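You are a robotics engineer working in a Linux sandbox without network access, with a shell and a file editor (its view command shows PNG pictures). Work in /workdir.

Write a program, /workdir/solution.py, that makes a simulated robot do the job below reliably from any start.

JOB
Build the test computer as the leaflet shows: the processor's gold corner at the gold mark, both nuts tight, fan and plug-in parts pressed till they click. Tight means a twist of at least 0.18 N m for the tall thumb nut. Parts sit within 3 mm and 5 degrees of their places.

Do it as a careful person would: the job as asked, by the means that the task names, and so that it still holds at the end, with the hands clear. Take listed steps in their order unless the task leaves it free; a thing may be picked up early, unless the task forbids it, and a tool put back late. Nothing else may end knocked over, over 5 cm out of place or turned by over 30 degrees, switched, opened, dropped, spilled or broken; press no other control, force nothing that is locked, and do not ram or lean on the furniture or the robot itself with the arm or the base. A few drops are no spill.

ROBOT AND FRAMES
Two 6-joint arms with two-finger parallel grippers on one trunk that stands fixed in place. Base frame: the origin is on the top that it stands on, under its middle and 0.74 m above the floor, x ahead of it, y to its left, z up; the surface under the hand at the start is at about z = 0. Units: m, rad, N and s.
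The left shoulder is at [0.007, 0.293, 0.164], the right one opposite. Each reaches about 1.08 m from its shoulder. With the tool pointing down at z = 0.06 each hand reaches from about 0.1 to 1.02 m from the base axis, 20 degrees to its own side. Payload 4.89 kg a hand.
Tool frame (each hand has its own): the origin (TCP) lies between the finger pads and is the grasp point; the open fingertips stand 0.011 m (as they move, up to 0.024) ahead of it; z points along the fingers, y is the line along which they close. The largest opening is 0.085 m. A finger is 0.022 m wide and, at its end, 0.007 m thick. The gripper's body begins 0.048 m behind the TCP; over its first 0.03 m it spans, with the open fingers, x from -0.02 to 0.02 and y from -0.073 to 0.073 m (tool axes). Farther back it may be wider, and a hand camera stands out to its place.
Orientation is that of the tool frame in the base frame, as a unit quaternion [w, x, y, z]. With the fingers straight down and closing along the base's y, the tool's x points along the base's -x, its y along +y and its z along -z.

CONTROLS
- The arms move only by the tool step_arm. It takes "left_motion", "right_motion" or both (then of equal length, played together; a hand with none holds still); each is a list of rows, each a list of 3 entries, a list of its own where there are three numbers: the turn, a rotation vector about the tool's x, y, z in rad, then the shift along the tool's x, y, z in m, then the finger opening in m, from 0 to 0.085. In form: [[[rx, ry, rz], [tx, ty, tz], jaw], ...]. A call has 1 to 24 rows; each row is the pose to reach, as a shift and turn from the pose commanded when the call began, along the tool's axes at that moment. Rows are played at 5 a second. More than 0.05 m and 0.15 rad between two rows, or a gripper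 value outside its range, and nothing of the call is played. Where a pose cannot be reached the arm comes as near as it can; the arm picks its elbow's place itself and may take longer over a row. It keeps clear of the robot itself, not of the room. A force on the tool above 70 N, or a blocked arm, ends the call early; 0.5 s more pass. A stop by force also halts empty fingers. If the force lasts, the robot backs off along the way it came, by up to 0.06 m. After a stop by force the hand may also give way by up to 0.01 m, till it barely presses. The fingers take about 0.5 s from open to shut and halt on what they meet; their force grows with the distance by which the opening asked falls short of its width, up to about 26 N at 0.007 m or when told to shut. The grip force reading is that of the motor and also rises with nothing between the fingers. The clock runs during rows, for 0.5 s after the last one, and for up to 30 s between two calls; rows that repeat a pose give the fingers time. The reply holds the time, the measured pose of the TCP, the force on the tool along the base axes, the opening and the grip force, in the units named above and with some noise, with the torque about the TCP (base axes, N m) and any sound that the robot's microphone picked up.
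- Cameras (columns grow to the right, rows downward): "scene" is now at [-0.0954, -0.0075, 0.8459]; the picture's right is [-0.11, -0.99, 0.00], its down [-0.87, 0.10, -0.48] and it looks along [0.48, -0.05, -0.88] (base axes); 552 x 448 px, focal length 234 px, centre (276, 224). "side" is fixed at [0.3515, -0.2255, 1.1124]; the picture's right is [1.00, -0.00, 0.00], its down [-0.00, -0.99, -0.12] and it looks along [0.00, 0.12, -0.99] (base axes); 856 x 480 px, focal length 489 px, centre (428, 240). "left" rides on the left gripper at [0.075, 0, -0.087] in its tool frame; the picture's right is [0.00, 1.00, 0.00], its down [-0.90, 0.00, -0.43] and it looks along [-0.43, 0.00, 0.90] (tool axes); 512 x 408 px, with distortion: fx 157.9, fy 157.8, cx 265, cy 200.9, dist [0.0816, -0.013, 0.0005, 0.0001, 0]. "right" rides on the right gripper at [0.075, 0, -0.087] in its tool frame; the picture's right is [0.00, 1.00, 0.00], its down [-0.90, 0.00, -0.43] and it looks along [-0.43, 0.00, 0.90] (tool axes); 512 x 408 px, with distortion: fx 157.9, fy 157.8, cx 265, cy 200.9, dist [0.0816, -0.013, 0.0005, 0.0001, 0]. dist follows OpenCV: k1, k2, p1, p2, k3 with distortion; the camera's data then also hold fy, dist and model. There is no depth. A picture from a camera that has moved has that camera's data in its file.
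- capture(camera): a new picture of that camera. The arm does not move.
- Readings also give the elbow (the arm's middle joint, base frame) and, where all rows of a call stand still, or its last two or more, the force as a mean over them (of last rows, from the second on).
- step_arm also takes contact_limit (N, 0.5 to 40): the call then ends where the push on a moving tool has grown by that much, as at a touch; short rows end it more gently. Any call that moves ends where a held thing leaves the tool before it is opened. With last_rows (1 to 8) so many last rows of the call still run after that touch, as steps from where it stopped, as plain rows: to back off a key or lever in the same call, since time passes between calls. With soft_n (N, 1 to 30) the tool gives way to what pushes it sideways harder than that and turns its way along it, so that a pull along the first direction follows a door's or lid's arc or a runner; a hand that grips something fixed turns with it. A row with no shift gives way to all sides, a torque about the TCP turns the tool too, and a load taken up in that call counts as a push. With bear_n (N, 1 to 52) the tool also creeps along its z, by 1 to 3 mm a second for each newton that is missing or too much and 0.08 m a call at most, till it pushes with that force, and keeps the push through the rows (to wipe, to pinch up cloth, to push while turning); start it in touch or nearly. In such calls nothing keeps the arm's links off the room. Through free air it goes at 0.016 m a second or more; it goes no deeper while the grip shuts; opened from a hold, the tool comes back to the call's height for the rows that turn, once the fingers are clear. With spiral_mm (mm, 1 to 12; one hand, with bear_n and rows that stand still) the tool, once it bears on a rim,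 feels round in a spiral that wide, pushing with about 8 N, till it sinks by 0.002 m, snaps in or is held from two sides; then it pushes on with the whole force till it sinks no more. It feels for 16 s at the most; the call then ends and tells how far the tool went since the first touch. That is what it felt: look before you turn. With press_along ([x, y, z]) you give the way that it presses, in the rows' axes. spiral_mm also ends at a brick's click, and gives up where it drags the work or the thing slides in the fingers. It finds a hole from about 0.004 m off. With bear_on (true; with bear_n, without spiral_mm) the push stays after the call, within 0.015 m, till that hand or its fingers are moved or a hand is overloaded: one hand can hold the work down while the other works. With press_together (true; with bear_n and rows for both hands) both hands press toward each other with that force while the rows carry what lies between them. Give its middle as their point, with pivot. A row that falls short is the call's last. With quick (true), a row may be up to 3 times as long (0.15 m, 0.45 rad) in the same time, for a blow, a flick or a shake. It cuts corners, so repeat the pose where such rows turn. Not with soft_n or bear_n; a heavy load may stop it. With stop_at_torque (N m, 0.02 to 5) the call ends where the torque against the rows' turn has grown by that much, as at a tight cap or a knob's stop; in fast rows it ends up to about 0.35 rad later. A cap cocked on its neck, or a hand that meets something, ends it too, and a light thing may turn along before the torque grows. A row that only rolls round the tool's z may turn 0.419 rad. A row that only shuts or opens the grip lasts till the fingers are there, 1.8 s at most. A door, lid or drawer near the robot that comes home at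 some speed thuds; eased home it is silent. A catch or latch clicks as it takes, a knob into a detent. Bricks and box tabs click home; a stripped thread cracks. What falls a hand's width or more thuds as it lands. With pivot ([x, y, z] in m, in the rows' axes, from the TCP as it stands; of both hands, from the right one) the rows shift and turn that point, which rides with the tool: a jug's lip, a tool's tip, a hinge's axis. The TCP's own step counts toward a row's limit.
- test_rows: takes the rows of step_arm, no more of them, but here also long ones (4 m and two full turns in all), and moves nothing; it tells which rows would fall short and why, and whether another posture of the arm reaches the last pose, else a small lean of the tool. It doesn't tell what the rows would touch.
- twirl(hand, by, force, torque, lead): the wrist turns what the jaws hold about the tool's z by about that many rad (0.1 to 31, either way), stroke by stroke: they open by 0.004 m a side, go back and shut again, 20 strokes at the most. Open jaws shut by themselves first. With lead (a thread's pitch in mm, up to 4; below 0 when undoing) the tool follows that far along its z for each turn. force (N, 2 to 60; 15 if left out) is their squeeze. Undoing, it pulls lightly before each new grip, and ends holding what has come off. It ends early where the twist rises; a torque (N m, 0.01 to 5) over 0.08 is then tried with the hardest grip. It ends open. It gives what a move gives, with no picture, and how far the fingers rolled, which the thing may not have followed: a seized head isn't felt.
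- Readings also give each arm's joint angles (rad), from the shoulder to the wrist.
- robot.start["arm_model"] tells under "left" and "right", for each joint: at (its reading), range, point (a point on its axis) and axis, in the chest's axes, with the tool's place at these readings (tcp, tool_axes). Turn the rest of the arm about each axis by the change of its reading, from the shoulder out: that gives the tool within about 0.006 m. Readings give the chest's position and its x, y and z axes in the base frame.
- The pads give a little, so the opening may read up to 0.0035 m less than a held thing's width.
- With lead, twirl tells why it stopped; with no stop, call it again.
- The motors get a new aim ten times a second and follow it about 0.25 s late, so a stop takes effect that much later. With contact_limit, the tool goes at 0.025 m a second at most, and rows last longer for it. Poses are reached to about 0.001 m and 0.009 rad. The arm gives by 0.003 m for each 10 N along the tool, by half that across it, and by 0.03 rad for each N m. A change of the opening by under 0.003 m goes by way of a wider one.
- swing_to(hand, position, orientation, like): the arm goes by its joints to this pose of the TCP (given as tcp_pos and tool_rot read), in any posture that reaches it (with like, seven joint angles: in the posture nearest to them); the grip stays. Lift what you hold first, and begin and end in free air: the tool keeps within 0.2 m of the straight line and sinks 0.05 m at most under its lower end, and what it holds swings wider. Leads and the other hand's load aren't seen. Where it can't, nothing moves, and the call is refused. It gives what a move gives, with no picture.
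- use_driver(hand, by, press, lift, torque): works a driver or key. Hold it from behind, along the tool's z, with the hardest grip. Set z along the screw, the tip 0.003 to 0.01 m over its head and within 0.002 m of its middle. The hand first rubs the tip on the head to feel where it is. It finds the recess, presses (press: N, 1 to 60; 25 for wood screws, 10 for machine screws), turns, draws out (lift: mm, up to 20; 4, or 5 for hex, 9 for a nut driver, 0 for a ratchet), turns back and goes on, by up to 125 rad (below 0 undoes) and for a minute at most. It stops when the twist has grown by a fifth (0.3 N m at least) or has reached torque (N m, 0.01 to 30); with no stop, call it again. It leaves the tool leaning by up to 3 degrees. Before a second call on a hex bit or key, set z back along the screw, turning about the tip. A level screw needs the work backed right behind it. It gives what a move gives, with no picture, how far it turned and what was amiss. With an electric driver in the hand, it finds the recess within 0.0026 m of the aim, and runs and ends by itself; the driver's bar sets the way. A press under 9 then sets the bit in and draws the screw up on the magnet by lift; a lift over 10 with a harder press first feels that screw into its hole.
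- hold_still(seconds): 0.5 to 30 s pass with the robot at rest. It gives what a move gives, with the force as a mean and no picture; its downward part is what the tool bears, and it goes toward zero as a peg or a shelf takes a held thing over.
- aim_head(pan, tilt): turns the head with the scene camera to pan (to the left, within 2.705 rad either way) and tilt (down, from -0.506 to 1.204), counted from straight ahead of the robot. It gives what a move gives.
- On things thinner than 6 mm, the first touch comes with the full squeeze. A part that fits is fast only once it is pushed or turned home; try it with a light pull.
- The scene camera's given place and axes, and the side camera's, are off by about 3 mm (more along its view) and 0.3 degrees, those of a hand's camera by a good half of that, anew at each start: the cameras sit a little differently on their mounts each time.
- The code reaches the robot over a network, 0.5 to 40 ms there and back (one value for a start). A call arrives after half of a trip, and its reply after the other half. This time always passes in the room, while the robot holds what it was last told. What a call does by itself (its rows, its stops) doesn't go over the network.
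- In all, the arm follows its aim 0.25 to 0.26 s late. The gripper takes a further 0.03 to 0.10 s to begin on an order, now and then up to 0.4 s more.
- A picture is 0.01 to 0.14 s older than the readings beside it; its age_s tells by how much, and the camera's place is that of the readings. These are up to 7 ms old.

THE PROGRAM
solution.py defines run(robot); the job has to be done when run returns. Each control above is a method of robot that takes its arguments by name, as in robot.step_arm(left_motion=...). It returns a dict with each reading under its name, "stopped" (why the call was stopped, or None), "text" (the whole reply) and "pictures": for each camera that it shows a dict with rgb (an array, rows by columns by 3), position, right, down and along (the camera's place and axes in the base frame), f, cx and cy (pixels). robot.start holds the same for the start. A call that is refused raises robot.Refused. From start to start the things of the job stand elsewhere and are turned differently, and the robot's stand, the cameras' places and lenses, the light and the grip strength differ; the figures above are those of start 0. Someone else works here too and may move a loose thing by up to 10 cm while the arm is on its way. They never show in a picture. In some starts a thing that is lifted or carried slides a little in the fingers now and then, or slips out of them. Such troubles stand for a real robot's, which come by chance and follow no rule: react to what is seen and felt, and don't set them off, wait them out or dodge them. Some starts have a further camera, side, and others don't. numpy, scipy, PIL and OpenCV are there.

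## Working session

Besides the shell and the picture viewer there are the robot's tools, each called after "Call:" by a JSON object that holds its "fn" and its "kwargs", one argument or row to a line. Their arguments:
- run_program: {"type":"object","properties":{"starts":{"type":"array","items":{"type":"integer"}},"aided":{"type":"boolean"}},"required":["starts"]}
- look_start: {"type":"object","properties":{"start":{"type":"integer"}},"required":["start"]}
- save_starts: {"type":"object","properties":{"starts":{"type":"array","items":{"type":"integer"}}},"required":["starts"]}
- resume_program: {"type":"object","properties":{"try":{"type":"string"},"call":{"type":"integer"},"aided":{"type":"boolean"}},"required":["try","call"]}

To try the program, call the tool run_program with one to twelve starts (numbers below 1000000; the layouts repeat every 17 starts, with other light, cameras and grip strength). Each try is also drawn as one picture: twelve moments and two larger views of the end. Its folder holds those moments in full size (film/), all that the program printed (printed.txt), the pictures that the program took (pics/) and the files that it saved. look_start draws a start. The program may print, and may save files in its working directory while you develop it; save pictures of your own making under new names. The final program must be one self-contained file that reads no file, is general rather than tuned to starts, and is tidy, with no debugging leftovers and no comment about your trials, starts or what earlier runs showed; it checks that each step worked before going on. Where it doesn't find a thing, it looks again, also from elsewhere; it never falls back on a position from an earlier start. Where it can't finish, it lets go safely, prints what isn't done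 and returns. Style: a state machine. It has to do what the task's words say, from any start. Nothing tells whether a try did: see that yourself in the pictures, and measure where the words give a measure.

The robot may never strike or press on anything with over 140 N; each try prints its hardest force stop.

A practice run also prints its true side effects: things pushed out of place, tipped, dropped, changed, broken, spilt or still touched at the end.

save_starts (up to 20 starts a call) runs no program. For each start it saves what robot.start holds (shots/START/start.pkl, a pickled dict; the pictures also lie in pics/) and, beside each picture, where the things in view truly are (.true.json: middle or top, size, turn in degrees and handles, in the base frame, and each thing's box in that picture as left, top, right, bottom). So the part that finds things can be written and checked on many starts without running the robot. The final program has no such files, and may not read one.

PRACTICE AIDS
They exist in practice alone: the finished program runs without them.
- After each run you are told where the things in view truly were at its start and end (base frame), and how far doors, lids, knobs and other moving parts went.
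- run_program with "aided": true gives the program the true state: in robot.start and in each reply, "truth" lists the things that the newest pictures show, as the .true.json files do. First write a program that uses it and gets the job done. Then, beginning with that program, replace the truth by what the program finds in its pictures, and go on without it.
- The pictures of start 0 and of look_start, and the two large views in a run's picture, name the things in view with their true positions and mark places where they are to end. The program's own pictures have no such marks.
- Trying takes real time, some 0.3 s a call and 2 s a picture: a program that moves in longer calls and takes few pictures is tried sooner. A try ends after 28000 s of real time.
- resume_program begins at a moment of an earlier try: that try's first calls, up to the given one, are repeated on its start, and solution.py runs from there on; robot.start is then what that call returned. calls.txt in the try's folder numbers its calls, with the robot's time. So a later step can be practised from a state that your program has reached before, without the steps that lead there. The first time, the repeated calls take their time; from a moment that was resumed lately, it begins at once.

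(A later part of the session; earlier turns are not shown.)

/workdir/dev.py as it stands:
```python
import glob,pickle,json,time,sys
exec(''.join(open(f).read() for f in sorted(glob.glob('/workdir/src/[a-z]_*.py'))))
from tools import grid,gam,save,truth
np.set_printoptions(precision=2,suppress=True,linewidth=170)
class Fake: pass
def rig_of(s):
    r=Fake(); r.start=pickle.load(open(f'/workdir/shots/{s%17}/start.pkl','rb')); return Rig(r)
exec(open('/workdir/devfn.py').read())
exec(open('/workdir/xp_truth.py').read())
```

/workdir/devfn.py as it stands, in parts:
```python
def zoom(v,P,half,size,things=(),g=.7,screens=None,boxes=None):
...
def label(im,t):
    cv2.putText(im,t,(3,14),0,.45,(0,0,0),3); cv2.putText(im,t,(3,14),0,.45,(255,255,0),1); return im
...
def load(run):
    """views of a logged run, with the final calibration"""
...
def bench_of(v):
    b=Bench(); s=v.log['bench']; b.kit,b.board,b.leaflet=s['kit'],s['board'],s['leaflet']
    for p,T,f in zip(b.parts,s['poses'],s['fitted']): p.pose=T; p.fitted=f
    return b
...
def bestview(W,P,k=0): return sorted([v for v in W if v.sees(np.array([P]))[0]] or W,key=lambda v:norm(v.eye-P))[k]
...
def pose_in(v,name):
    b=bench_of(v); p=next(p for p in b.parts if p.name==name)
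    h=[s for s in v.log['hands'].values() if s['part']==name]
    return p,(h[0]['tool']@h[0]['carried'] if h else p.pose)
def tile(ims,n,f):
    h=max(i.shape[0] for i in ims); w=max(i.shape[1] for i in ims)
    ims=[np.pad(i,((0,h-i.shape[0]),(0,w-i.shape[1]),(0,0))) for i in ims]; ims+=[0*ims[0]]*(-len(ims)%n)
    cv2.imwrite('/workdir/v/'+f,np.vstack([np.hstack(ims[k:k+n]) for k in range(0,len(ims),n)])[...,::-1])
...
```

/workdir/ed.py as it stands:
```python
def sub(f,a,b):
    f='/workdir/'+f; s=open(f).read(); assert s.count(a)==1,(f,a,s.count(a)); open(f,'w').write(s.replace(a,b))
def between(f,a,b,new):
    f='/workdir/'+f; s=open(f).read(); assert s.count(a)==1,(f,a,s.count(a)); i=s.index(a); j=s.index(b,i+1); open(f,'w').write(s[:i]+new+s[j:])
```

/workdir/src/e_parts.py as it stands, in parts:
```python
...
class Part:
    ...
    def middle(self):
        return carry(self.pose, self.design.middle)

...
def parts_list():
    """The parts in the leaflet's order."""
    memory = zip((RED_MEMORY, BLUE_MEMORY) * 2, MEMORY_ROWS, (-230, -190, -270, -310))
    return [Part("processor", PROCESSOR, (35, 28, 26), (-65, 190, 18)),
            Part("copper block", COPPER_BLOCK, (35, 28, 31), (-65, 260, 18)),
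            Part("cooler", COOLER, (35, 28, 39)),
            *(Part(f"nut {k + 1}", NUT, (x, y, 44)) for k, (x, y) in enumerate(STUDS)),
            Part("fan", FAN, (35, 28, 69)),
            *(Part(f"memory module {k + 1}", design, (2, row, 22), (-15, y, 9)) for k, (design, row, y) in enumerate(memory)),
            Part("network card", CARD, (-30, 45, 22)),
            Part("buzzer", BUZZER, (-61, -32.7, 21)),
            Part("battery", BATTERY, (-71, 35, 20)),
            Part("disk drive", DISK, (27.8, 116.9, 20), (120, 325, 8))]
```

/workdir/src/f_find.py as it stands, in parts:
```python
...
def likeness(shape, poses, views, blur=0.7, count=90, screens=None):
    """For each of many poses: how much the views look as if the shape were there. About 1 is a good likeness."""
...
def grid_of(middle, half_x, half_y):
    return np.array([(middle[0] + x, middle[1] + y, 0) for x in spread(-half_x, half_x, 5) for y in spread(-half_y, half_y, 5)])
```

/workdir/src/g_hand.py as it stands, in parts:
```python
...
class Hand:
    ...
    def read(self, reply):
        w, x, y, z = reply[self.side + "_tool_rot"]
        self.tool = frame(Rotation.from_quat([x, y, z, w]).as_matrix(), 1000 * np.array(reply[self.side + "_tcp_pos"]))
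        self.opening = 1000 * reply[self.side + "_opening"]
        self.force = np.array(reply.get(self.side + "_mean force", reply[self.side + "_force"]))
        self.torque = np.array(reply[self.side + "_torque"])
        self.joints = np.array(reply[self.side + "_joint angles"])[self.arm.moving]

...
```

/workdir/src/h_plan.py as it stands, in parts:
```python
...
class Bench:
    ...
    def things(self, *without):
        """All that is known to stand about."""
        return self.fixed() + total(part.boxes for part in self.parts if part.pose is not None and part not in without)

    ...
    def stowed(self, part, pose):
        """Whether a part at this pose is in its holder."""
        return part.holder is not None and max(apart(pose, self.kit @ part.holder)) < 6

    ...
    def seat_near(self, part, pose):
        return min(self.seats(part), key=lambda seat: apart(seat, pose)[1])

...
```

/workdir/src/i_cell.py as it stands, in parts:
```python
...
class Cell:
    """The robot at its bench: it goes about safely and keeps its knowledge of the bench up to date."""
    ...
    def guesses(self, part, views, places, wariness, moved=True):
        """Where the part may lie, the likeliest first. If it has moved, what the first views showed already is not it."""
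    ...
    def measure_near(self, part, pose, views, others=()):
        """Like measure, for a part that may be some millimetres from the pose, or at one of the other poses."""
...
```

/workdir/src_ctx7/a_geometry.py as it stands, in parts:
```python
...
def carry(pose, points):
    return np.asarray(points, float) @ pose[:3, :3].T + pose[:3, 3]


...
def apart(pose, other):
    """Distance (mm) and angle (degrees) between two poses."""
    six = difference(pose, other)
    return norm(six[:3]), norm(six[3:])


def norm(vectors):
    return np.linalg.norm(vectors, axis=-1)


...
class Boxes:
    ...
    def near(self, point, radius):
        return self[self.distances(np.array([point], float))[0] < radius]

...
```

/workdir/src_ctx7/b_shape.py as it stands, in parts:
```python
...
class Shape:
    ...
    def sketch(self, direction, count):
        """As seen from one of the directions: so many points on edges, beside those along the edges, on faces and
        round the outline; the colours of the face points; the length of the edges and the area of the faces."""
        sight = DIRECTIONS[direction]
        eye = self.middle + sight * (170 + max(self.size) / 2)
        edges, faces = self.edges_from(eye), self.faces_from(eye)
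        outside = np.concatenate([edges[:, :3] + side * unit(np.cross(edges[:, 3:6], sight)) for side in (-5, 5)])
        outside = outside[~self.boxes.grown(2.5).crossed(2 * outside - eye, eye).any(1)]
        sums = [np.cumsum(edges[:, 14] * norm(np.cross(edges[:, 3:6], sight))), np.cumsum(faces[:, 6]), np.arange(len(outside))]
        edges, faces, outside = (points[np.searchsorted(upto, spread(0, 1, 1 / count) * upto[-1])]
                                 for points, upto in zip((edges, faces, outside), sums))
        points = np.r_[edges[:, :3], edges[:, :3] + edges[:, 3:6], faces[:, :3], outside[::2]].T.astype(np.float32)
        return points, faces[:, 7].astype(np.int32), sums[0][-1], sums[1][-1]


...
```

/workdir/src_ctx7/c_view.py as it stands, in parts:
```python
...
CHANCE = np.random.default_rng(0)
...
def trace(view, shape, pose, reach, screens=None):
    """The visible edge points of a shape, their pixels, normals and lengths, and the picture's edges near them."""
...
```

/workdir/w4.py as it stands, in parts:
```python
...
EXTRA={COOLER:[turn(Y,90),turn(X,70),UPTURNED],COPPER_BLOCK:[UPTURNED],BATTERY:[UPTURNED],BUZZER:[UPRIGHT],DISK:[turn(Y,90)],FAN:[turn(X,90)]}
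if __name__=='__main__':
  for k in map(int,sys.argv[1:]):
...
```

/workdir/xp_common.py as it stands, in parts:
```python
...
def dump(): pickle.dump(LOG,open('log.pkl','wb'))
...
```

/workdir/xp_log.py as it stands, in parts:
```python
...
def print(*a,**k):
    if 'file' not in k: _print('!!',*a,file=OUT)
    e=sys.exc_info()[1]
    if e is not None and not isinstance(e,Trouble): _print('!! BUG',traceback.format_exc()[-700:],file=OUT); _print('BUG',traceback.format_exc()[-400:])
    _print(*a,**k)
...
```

```bash
cd /workdir; export OMP_NUM_THREADS=1 OPENBLAS_NUM_THREADS=1; cat > z9.py <<'E'
exec(open('/workdir/dev.py').read())
V,rig,d=load('019_start1')
I=[v for v in V if v.tag=='inspect memory module 1' and v.log['n']>389]
A=[v for v in V if v.tag=='aim memory module 1']
ims=[]
for v in A[:2]+A[-2:]:
    p,T=pose_in(v,'memory module 1'); ims.append(label(zoom(v,carry(T,p.design.middle),75,330,[(p.design.shape,T)]),'aim %d'%v.log['n']))
for v in I[:2]+I[-2:]:
    p,T=pose_in(v,'memory module 1'); ims.append(label(zoom(v,(281,-92,44),75,330),'insp %d'%v.log['n']))
tile(ims,4,'a.png')
E
python3 z9.py
```

```text
(no output)
```

View /workdir/v/a.png

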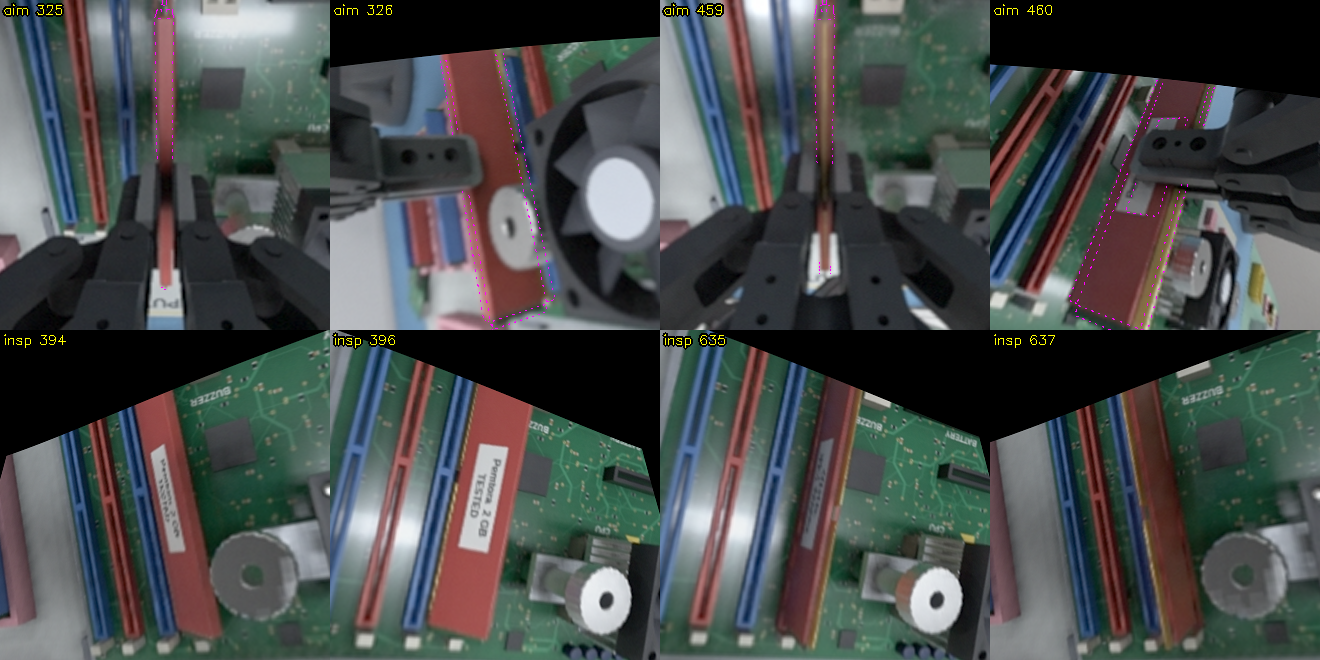

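```bash
cd /workdir; ls runs | tr '\n' ' '; du -sh runs; df -h /workdir | tail -1; cat src/d_models.py; sed -n 1,22p src/b_shape.py; python3 - <<'E'
import pickle
d=pickle.load(open('/workdir/runs/019_start1/log.pkl','rb'))
print(d['log'][40]['truth'][:2])
E
```

```text
002_start0 003_start0 004_start0 005_start0 005_start1 005_start2 005_start3 005_start4 005_start5 006_start0 006_start10 006_start11 006_start13 006_start14 006_start15 006_start2 006_start5 006_start6 006_start7 007_start0 007_start13 007_start5 007_start7 008_start0 009_start0 010_start0 010_start13 010_start5 010_start7 011_start0 012_start0 012_start10 012_start13 012_start6 013_start10 013_start13 013_start2 013_start6 014_start6 015_start6 016_start2 017_start10 017_start13 017_start2 017_start6 018_start10 018_start13 018_start2 018_start6 019_start1 019_start3 019_start4 019_start8 3.4G	runs
/dev/vda        252G  5.3G   76G   7% /


# ----------------------------------------------------------------------------
# The kit. Fixed things are given in the frame of the mainboard: its middle on the table, with the base's axes.
# ----------------------------------------------------------------------------

CORNERS = list(itertools.product((-1, 1), repeat=2))
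MEMORY_ROWS = (-58, -78, -98, -118)
STUDS = ((35, 75), (35, -19))


def around(middle, size):
    return middle - size / 2, middle + size / 2


def socket(shape, x, y, outer, mouth, top, colour):
    shape.box(around(x, outer[0]), around(y, outer[1]), (20, top), colour)
    shape.outline(around(x, mouth[0]), around(y, mouth[1]), [top])


def mainboard_shape():
    shape = Shape(step=3.0, face_step=10.0).box((-85, 85), (-125, 125), (18, 20), GREEN, weight=0.3)
    for row, colour in zip(MEMORY_ROWS, (RED, BLUE, RED, BLUE)):
        socket(shape, 2, row, (132, 8.15), (128.6, 3.8), 27, colour)
        for end in (-67.8, 71.8):
            shape.box(around(end, 4.4), around(row, 5.9), (20, 33.7))
    socket(shape, -30, 45, (9, 48), (4.5, 43), 30, DARK)
    socket(shape, -71, 35, (25, 92), (21.4, 88.4), 29, None)
    socket(shape, 26.7, 115.8, (77.4, 19.4), (72, 14.1), 46, DARK)
    shape.box(around(-61, 14), around(-33, 16), (20, 29))
    for y in (-29, -37):
        shape.outline(around(-61, 4.7), around(y, 4.7), [29])
    shape.box(around(35, 36.6), around(28, 36.6), (20, 26), GREY)
    for i, j in CORNERS:
        shape.box(sorted((35 + 19.5 * i, 35 + 23.25 * i)), sorted((28 + 11.75 * j, 28 + 23.25 * j)), (20, 33.7), weight=0.5)
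        shape.box(sorted((35 + 11.75 * i, 35 + 23.25 * i)), sorted((28 + 19.5 * j, 28 + 23.25 * j)), (20, 33.7), weight=0.5)
    for x, y in STUDS:
        shape.cylinder(x, y, 5.5, (20, 39)).cylinder(x, y, 2.9, (39, 55.5))
    shape.box(around(-18, 22), around(-28, 22), (20, 21.6), DARK)
    shape.box(around(-55, 14), around(105, 14), (20, 21.6), DARK)
    return shape


def kit_shape():
    """The kitting board with its holders."""
    shape = Shape(step=4.0, face_step=20.0).box(around(45, 300), around(0, 760), (0, 8), GREY, weight=0.5)
    shape.box((-90, 90), (-130, 130), (8, 18), weight=0)
    for i, j in CORNERS:
        shape.box(sorted((91 * i, 97 * i)), sorted((105 * j, 137 * j)), (8, 22), weight=0)
        shape.box(sorted((65 * i, 97 * i)), sorted((131 * j, 137 * j)), (8, 22), weight=0)
    holders = [(10, 225, 39.5, 39.5, 17.6), (10, 340, 31.6, 31.6, 17.5), (-65, 330, 15.7, 23.6, 19), (120, 325, 84, 26.6, 28),
               (105, -215, 17, 96.5, 30), (140, -320, 24, 59, 12.3)] + [(-15, -190 - 40 * k, 145.5, 18, 22) for k in range(4)]
    for x, y, length, width, top in holders:
        shape.box(around(x, length), around(y, width), (8, top))
    for y in (190, 260):
        shape.box(around(-65, 26), around(y, 26), (8, 18), weight=0)
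    for y in (190, 250):
        shape.cylinder(85, y, 2.8, (8, 26.6))
    return shape


LEAN = turn(Y, 27)


def leaflet_shape():
    """The leaflet, which leans back on a strut; the origin is the middle of its foot."""
    shape = Shape(step=6.0, face_step=25.0).box((0, 2), around(0, 420), (0, 297), GREY)
    return shape


BENCH = (block((-378, 462), (-600, 600), (-50, 0)) + block((464, 600), (-900, 1500), (0, 1500))
         + block((-900, 600), (-750, -615), (0, 1500)) + block((-200, 462), (640, 1500), (0, 280)))
MAST = (rod((0, 0, 0), (0, 0, 60), 55) + block((-90, 78), (-28, 28), (60, 105)) + beam((-70, 0, 100), (-95, 0, 800), 25, 25))


GOLD_CORNER = np.array([(-13, 13, 4.8), (-13, 10, 4.8), (-10, 13, 4.8)])


def processor_shape():
    shape = Shape(1.5, 1.5).box(around(0, 37.8), around(0, 37.8), (0, 1.6), GREEN)
    return shape.box(around(0, 30.8), around(0, 30.8), (1.6, 4.8), GREY)


def copper_shape():
    return Shape().box(around(0, 37.4), around(0, 37.4), (0, 8), COPPER)


def cooler_shape():
    shape = Shape(2.0, 5.0).box(around(0, 50), around(0, 50), (0, 30.2), METAL, weight=0.7).hatch((-22, 22), (-22, 22), 30.2)
    for side in (-1, 1):
        shape.box(around(0, 21.7), sorted((25 * side, 56.8 * side)), (0, 5), METAL)
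        shape.ring(0, 47 * side, 5, 3.8, weight=3).ring(0, 47 * side, 0, 3.8, -1, weight=3)
    for i, j in CORNERS:
        shape.cylinder(20 * i, 20 * j, 1.5, (30, 37.3), weight=1.5)
    return shape


def nut_shape():
    shape = Shape(1.5, 1.5).cylinder(0, 0, 12.4, (27.6, 38), GREY).cylinder(0, 0, 5.8, (0, 27.6), GREY)
    return shape.ring(0, 0, 38, 3.5, weight=2).paint((-2, 2), (-2, 2), (37, 39), DARK, 8)


def fan_shape():
    shape = Shape().box(around(0, 49.8), around(0, 49.8), (0, 15), DARK).ring(0, 0, 15, 23, weight=0.3)
    return shape.ring(0, 0, 15, 8.05).paint((-6, 6), (-6, 6), (14.9, 16), GREY, 3)


def memory_shape(colour):
    shape = Shape(3.0, 4.0).box(around(0, 125.7), around(0, 5.8), (5.8, 33.2), colour)
    shape.box(around(0, 132.6), around(0, 1.3), (5, 31.4), weight=0.5).box(around(0, 125), around(0, 1.3), (-0.4, 5), GOLD, weight=0.5)
    shape.outline((-25, 25), [-2.9], (12, 27), -Y).paint((-25, 25), (-3, -2.8), (12, 27), GREY)
    return shape.lettering((-30, 30), [-2.9], (16, 25), -Y)


def card_shape():
    shape = Shape().box(around(0, 1.6), around(0, 80), (8, 53), GREEN).box(around(0, 1.6), around(0, 40), (0, 8), GOLD)
    return shape.box((-7.8, 4), (-18, 6), (32, 52), DARK).box((-12.4, -0.8), (20, 40), (34, 50), GREY)


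def pins_shape():
    return Shape(1.2, 2.0).cylinder(0, 3.9, 0.9, (0, 7.6), DARK).cylinder(0, -3.9, 0.9, (0, 7.6), DARK)


def buzzer_shape():
    shape = Shape(1.2, 2.0).cylinder(0, 0, 8.2, (7.6, 22.4), DARK)
    return shape.cylinder(0, 3.9, 0.9, (0, 7.6)).cylinder(0, -3.9, 0.9, (0, 7.6))


def battery_shape():
    return Shape(2.5, 4.0).box(around(0, 17.2), around(0, 83.7), (0.8, 20.2), CYAN).lettering((-2.25, 2.25), (-21, 21), [20.5], Z)


def disk_shape():
    shape = Shape(3.0, 6.0).box(around(0, 69), around(0, 11.8), (0.5, 99.3), GREY)
    return shape.lettering((-20, 16), [-5.9], (67, 88), -Y).lettering((-16, 20), [5.9], (67, 88), Y)


# Colours as the logarithms of red and blue over green, with the grey of the kitting board as neutral.
HUES = [(-0.5, -0.32), (0.62, -0.02), (-0.27, 0.44), (-0.56, 0.33), (0.47, -0.45), (0.13, -0.5), (0.33, 0.08), (-0.28, 0.22), (0, 0)]
GREEN, RED, BLUE, CYAN, COPPER, GOLD, PINK, TABLE, GREY, DARK, METAL = range(11)
DIRECTIONS = np.array([(np.sqrt(1 - z * z) * np.cos(2.4 * k), np.sqrt(1 - z * z) * np.sin(2.4 * k), z)
                       for k, z in enumerate(spread(-1, 1, 0.0125))], np.float32)


class Shape:
    """The model of a thing: solids, with points along their edges and on their coloured faces."""

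    def __init__(self, step=2.0, face_step=2.5):
        self.step, self.face_step = step, face_step
        self.boxes = Boxes()
        self.edges = np.zeros((0, 16))  # point, tangent, two face normals, round side?, solid, weight, exact?
        self.faces = np.zeros((0, 9))   # point, normal, area, colour, solid
        self.prints = []                # grids of points, with their normals

    def _edge(self, start, end, one, two, weight, rounded=False, exact=True):
        start, end = np.asarray(start, float), np.asarray(end, float)
        if weight:
[{'name': 'salvaged processor', 'centre': [0.315, -0.007, 0.028], 'size': [0.038, 0.038, 0.005], 'yaw': -90.0, 'tilt': 0, 'foot_top_z': [0.026, 0.031]}, {'name': 'copper block', 'centre': [0.315, -0.007, 0.035], 'size': [0.038, 0.038, 0.008], 'yaw': -90.0, 'tilt': 0, 'foot_top_z': [0.031, 0.039]}]
```

```bash
cd /workdir; export OMP_NUM_THREADS=1 OPENBLAS_NUM_THREADS=1; cp -r src src_ctx10; cat > /tmp/e.py <<'E'
exec(open('/workdir/ed.py').read())
sub('src/b_shape.py','''        sums = [np.cumsum(edges[:, 14] * norm(np.cross(edges[:, 3:6], sight))), np.cumsum(faces[:, 6]), np.arange(len(outside))]
''','''        # The far edges of a face that is seen almost edge-on merge with its near ones.
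        distinct = np.clip(np.maximum(edges[:, 6:9] @ sight, edges[:, 9:12] @ sight) / 0.3 + 2 * edges[:, 12], 0.05, 1)
        sums = [np.cumsum(distinct * edges[:, 14] * norm(np.cross(edges[:, 3:6], sight))), np.cumsum(faces[:, 6]), np.arange(len(outside))]
''')
E
python3 /tmp/e.py
cat > bm.py <<'E'
"""collect true and phantom recognitions from logged runs"""
exec(open('/workdir/dev.py').read())
NAMES={'processor':'salvaged processor','copper block':'copper block','cooler':'finned cooler','nut':'tall thumb nut','fan':'cooling fan','memory module':'memory module','network card':'network card','buzzer':'buzzer','battery':'backup battery','disk drive':'disk drive'}
def tname(p): return NAMES[p.name.rstrip(' 1234')]
def truth_near(W,p,T):
    m=carry(T,p.design.middle); ts=[t for v in W for t in v.log['truth'] or [] if t['name']==tname(p)]
    return min([(norm(np.array(t['centre'])*1e3-m),k,t) for k,t in enumerate(ts)],default=(999,0,None))[::2]
def pairs(V):
    out=[]
    for a,b in zip(V,V[1:]):
        if a.tag==b.tag and a.tag.startswith('inspect') and not (out and out[-1][1] is a): out.append((a,b))
    return out
def cell_of(rig,v):
    cell=Cell.__new__(Cell); cell.rig=rig; cell.hands=rig.hands; cell.bench=bench_of(v); cell.first_views=[]; return cell
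if __name__=='__main__':
  for run in sys.argv[1:]:
    V,rig,d=load(run); out=[]; seen=[]
    for W in pairs(V):
        W=list(W); cell=cell_of(rig,W[0]); p=next(p for p in cell.bench.parts if p.name==W[0].tag[8:]); here=p.middle
        others=[] if cell.bench.stowed(p,p.pose) else cell.guesses(p,W,grid_of(p.middle,20,20),.03,False)[:2]
        m,T=cell.measure_near(p,p.pose,W,others); dist,t=truth_near(W,p,T)
        out.append((W[0].log['n'],cell.bench.parts.index(p),T,m,dist,t))
        if all(norm(here-s)>25 for s in seen):
            seen.append(here)
            for k in CHANCE.choice((0,1,2,3,5,6,7,10,11,12,13),3,replace=False):
                cell=cell_of(rig,W[0]); q=cell.bench.parts[k]
                if q.pose is not None and norm(q.middle-here)<130 or q.design is p.design: continue
                q.pose=None; q.fitted=False
                for G in cell.guesses(q,W,grid_of(here,55,55),.05,False)[:1]:
                    m,T=cell.measure_near(q,G,W); dist,t=truth_near(W,q,T); out.append((W[0].log['n'],k,T,m,dist,t))
    pickle.dump(out,open(f'/workdir/bm/{run}.pkl','wb')); print(run,len(out),flush=True)
E
mkdir -p bm; (timeout 570 python3 bm.py 019_start1 019_start3 018_start2 018_start13 012_start0 012_start10 017_start2 & timeout 570 python3 bm.py 019_start4 019_start8 018_start6 018_start10 012_start6 012_start13 017_start13; wait)
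```

```text
019_start4 22
019_start1 41
019_start8 42
019_start3 37
018_start6 25
018_start10 18
018_start2 38
018_start13 9
012_start6 23
012_start13 32
012_start0 34
017_start13 15
012_start10 40
017_start2 14
```

```bash
cd /workdir; export OMP_NUM_THREADS=1 OPENBLAS_NUM_THREADS=1; cat > bm2.py <<'E'
exec(open('/workdir/bm.py').read().split("if __name__")[0])
import os
def feats(cell,p,T,W):
    sh=p.design.shape; scr=cell.bench.things(p).near(carry(T,sh.middle),120)
    m=likeness(sh,T[None],W,screens=scr)[0]; each=[likeness(sh,T[None],[v],screens=scr)[0] for v in W]
    # sharp edges, and the weakest direction
    L=[];C=[];A=[];P=[]
    for v in W:
        pts,pix,nrm,ln,cl,pl=trace(v,sh,T,1.5,scr)
        if len(pts): L.append(ln); C.append((cl*np.exp(-.5*(pl/.7)**2)).max(1)); P.append(pts)
    if not L: return m,min(each),0,0
    L,C,P=map(np.concatenate,(L,C,P)); ag=np.average(C,weights=L)
    halves=[np.average(np.r_[C[s],ag],weights=np.r_[L[s],.1*L.sum()]) for k in range(3) for s in (P[:,k]>sh.middle[k],P[:,k]<=sh.middle[k])]
    return m,min(each),ag,min(halves)
rows=[]
for f in sys.argv[1:]:
    run=os.path.basename(f)[:-4]; V,rig,d=load(run); P={W[0].log['n']:list(W) for W in pairs(V)}
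    for n,k,T,m,dist,t in pickle.load(open(f,'rb')):
        W=P[n]; cell=cell_of(rig,W[0]); p=cell.bench.parts[k]
        where='holder' if cell.bench.stowed(p,T) else 'seat' if apart(T,cell.bench.seat_near(p,T))[0]<7 else 'free'
        rows.append((p.name.rstrip(' 1234'),dist<4,where,run,n,dist,*feats(cell,p,T,W)))
pickle.dump(rows,open('/tmp/rows%d.pkl'%len(sys.argv),'wb'))
E
ls bm/*.pkl > /tmp/l; (python3 bm2.py $(head -6 /tmp/l) & python3 bm2.py $(tail -n 8 /tmp/l); wait); cat > bm3.py <<'E'
import pickle,collections
R=pickle.load(open('/tmp/rows7.pkl','rb'))+pickle.load(open('/tmp/rows9.pkl','rb'))
G=collections.defaultdict(list)
for r in R:
    if r[1] or r[5]>20: G[r[0],r[1],r[2]].append(r)
for k in sorted(G):
    g=sorted(G[k],key=lambda r:r[6],reverse=not k[1])[:6]
    print(k,len(G[k]),' | '.join('%.2f %.2f %.2f %.2f'%r[6:] for r in g).replace('0.','.'))
E
python3 bm3.py
```

```text
('battery', np.False_, 'free') 14 .67 .23 .64 .45 | .61 .59 .65 .34 | .45 .43 .58 .51 | .42 .23 .63 .57 | .36 .34 .59 .49 | .36 -.02 .42 .27
('battery', np.True_, 'free') 5 .85 .64 .62 .55 | 1.01 .96 .48 .44 | 1.14 .98 .51 .44 | 1.17 1.12 .63 .56 | 1.19 1.12 .64 .58
('buzzer', np.False_, 'free') 26 1.47 1.05 .52 .27 | 1.36 1.02 .53 .21 | 1.36 .89 .56 .24 | 1.32 .89 .53 .23 | 1.31 .88 .52 .22 | 1.30 1.00 .52 .25
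('buzzer', np.True_, 'free') 9 .77 .68 .67 .63 | .84 .82 .65 .54 | .87 .83 .64 .57 | .96 .88 .74 .67 | .98 .94 .86 .86 | 1.07 1.05 .71 .63
('buzzer', np.True_, 'seat') 1 .99 .97 .77 .72
('cooler', np.False_, 'free') 19 2.49 .00 .91 .89 | 1.00 .00 .01 .01 | .85 .80 .41 .28 | .69 .60 .35 .11 | .63 .56 .36 .15 | .56 .24 .41 .21
('cooler', np.True_, 'free') 8 .70 .67 .57 .45 | .86 .82 .61 .47 | .86 .77 .74 .64 | .91 .82 .76 .66 | .95 .90 .66 .56 | .95 .87 .72 .65
('copper block', np.False_, 'free') 1 .30 -.13 .45 .36
('copper block', np.True_, 'holder') 8 .86 .59 .74 .65 | 1.07 1.05 .70 .59 | 1.25 1.23 .59 .41 | 1.27 1.13 .68 .54 | 1.29 1.27 .68 .50 | 1.31 1.23 .62 .35
('disk drive', np.False_, 'free') 36 1.05 1.02 .78 .67 | 1.01 .86 .44 .21 | .98 .87 .62 .54 | .91 .25 .35 .17 | .85 .71 .60 .54 | .83 .49 .56 .49
('disk drive', np.True_, 'holder') 4 .81 .74 .53 .32 | .84 .79 .71 .55 | .86 .78 .53 .33 | .93 .78 .65 .58
('disk drive', np.True_, 'seat') 1 .78 .54 .58 .46
('fan', np.False_, 'free') 5 .60 .55 .65 .56 | .54 .00 .28 .25 | .50 -.14 .22 .16 | .49 -.16 .28 .24 | .23 -.14 .19 .13
('fan', np.True_, 'free') 8 1.25 1.22 .71 .69 | 1.25 1.22 .72 .68 | 1.30 1.28 .90 .84 | 1.34 1.28 .87 .84 | 1.39 1.29 .85 .80 | 1.40 1.33 .74 .69
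('memory module', np.False_, 'free') 33 .69 .57 .55 .39 | .52 .51 .51 .29 | .51 .50 .59 .48 | .47 .36 .69 .56 | .46 .40 .53 .29 | .46 .31 .69 .63
('memory module', np.True_, 'free') 13 .84 .74 .62 .42 | .91 .81 .81 .76 | .99 .81 .68 .61 | 1.08 .93 .68 .63 | 1.08 1.02 .67 .64 | 1.09 .98 .71 .70
('memory module', np.True_, 'holder') 49 .97 .92 .67 .63 | .98 .88 .68 .63 | .98 .95 .67 .63 | .99 .91 .76 .72 | 1.00 .95 .61 .57 | 1.01 .89 .69 .64
('memory module', np.True_, 'seat') 25 .66 .43 .71 .50 | .72 .44 .77 .69 | .74 .51 .80 .71 | .74 .56 .79 .69 | .75 .74 .75 .55 | .76 .57 .77 .72
('network card', np.False_, 'free') 9 .64 .00 .27 .26 | .63 .00 .29 .12 | .52 .00 .27 .25 | .37 .34 .44 .33 | .36 -.14 .27 .17 | .34 .33 .36 .20
('network card', np.True_, 'free') 10 1.09 1.07 .79 .72 | 1.09 1.07 .79 .72 | 1.09 .78 .74 .71 | 1.10 .81 .77 .76 | 1.12 1.08 .81 .74 | 1.18 .91 .71 .56
('network card', np.True_, 'seat') 1 .54 .45 .72 .58
('nut', np.False_, 'free') 39 .79 .50 .37 .30 | .76 .60 .31 .16 | .75 .59 .30 .23 | .73 .68 .31 .11 | .71 .69 .23 .09 | .67 .66 .26 .15
('nut', np.True_, 'free') 14 .78 .74 .55 .44 | .79 .78 .63 .57 | .80 .69 .52 .50 | .81 .70 .60 .55 | .88 .86 .77 .74 | .89 .80 .75 .70
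('nut', np.True_, 'seat') 4 .93 .70 .83 .80 | .95 .89 .85 .81 | 1.01 .88 .73 .72 | 1.02 .91 .69 .66
('processor', np.False_, 'free') 30 1.42 .60 .37 .09 | 1.10 1.07 .61 .57 | 1.04 1.02 .55 .52 | .87 .85 .58 .53 | .84 .79 .66 .48 | .82 .02 .45 .40
('processor', np.True_, 'holder') 8 1.21 1.18 .68 .58 | 1.23 1.19 .76 .68 | 1.27 1.18 .60 .52 | 1.28 1.19 .79 .73 | 1.34 1.22 .61 .53 | 1.35 1.23 .64 .53
```

```bash
cd /workdir; export OMP_NUM_THREADS=1 OPENBLAS_NUM_THREADS=1; cat > bm4.py <<'E'
exec(open('/workdir/bm.py').read().split("if __name__")[0])
R=pickle.load(open('/tmp/rows7.pkl','rb'))+pickle.load(open('/tmp/rows9.pkl','rb'))
sc=lambda r:min(r[6],1.8*r[9])
F=sorted([r for r in R if r[5]>20],key=lambda r:-sc(r))[:24]
print('true low',[(r[0],r[2],round(sc(r),2)) for r in sorted([r for r in R if r[1]],key=sc)[:12]])
ims={}
for run in sorted({r[3] for r in F}):
    V,rig,d=load(run); P={W[0].log['n']:list(W) for W in pairs(V)}
    for n,k,T,m,dist,t in pickle.load(open(f'bm/{run}.pkl','rb')):
        for i,r in enumerate(F):
            if r[3]==run and r[4]==n and r[5]==dist and parts_list()[k].name.startswith(r[0]):
                p=parts_list()[k]; c=carry(T,p.design.middle); v=bestview(P[n],c)
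                ims[i]=label(zoom(v,c,max(p.design.size)*.6+15,220,[(p.design.shape,T)]),'%s %.2f z%.0f'%(r[0][:6],sc(r),c[2]))
tile([ims[i] for i in sorted(ims)],6,'a.png')
E
python3 bm4.py
```

```text
true low [('network card', 'seat', np.float64(0.54)), ('disk drive', 'holder', np.float64(0.58)), ('disk drive', 'holder', np.float64(0.6)), ('copper block', 'holder', np.float64(0.63)), ('copper block', 'holder', np.float64(0.63)), ('memory module', 'seat', np.float64(0.66)), ('cooler', 'free', np.float64(0.7)), ('memory module', 'seat', np.float64(0.72)), ('copper block', 'holder', np.float64(0.73)), ('memory module', 'seat', np.float64(0.74)), ('memory module', 'seat', np.float64(0.74)), ('memory module', 'seat', np.float64(0.75))]
```

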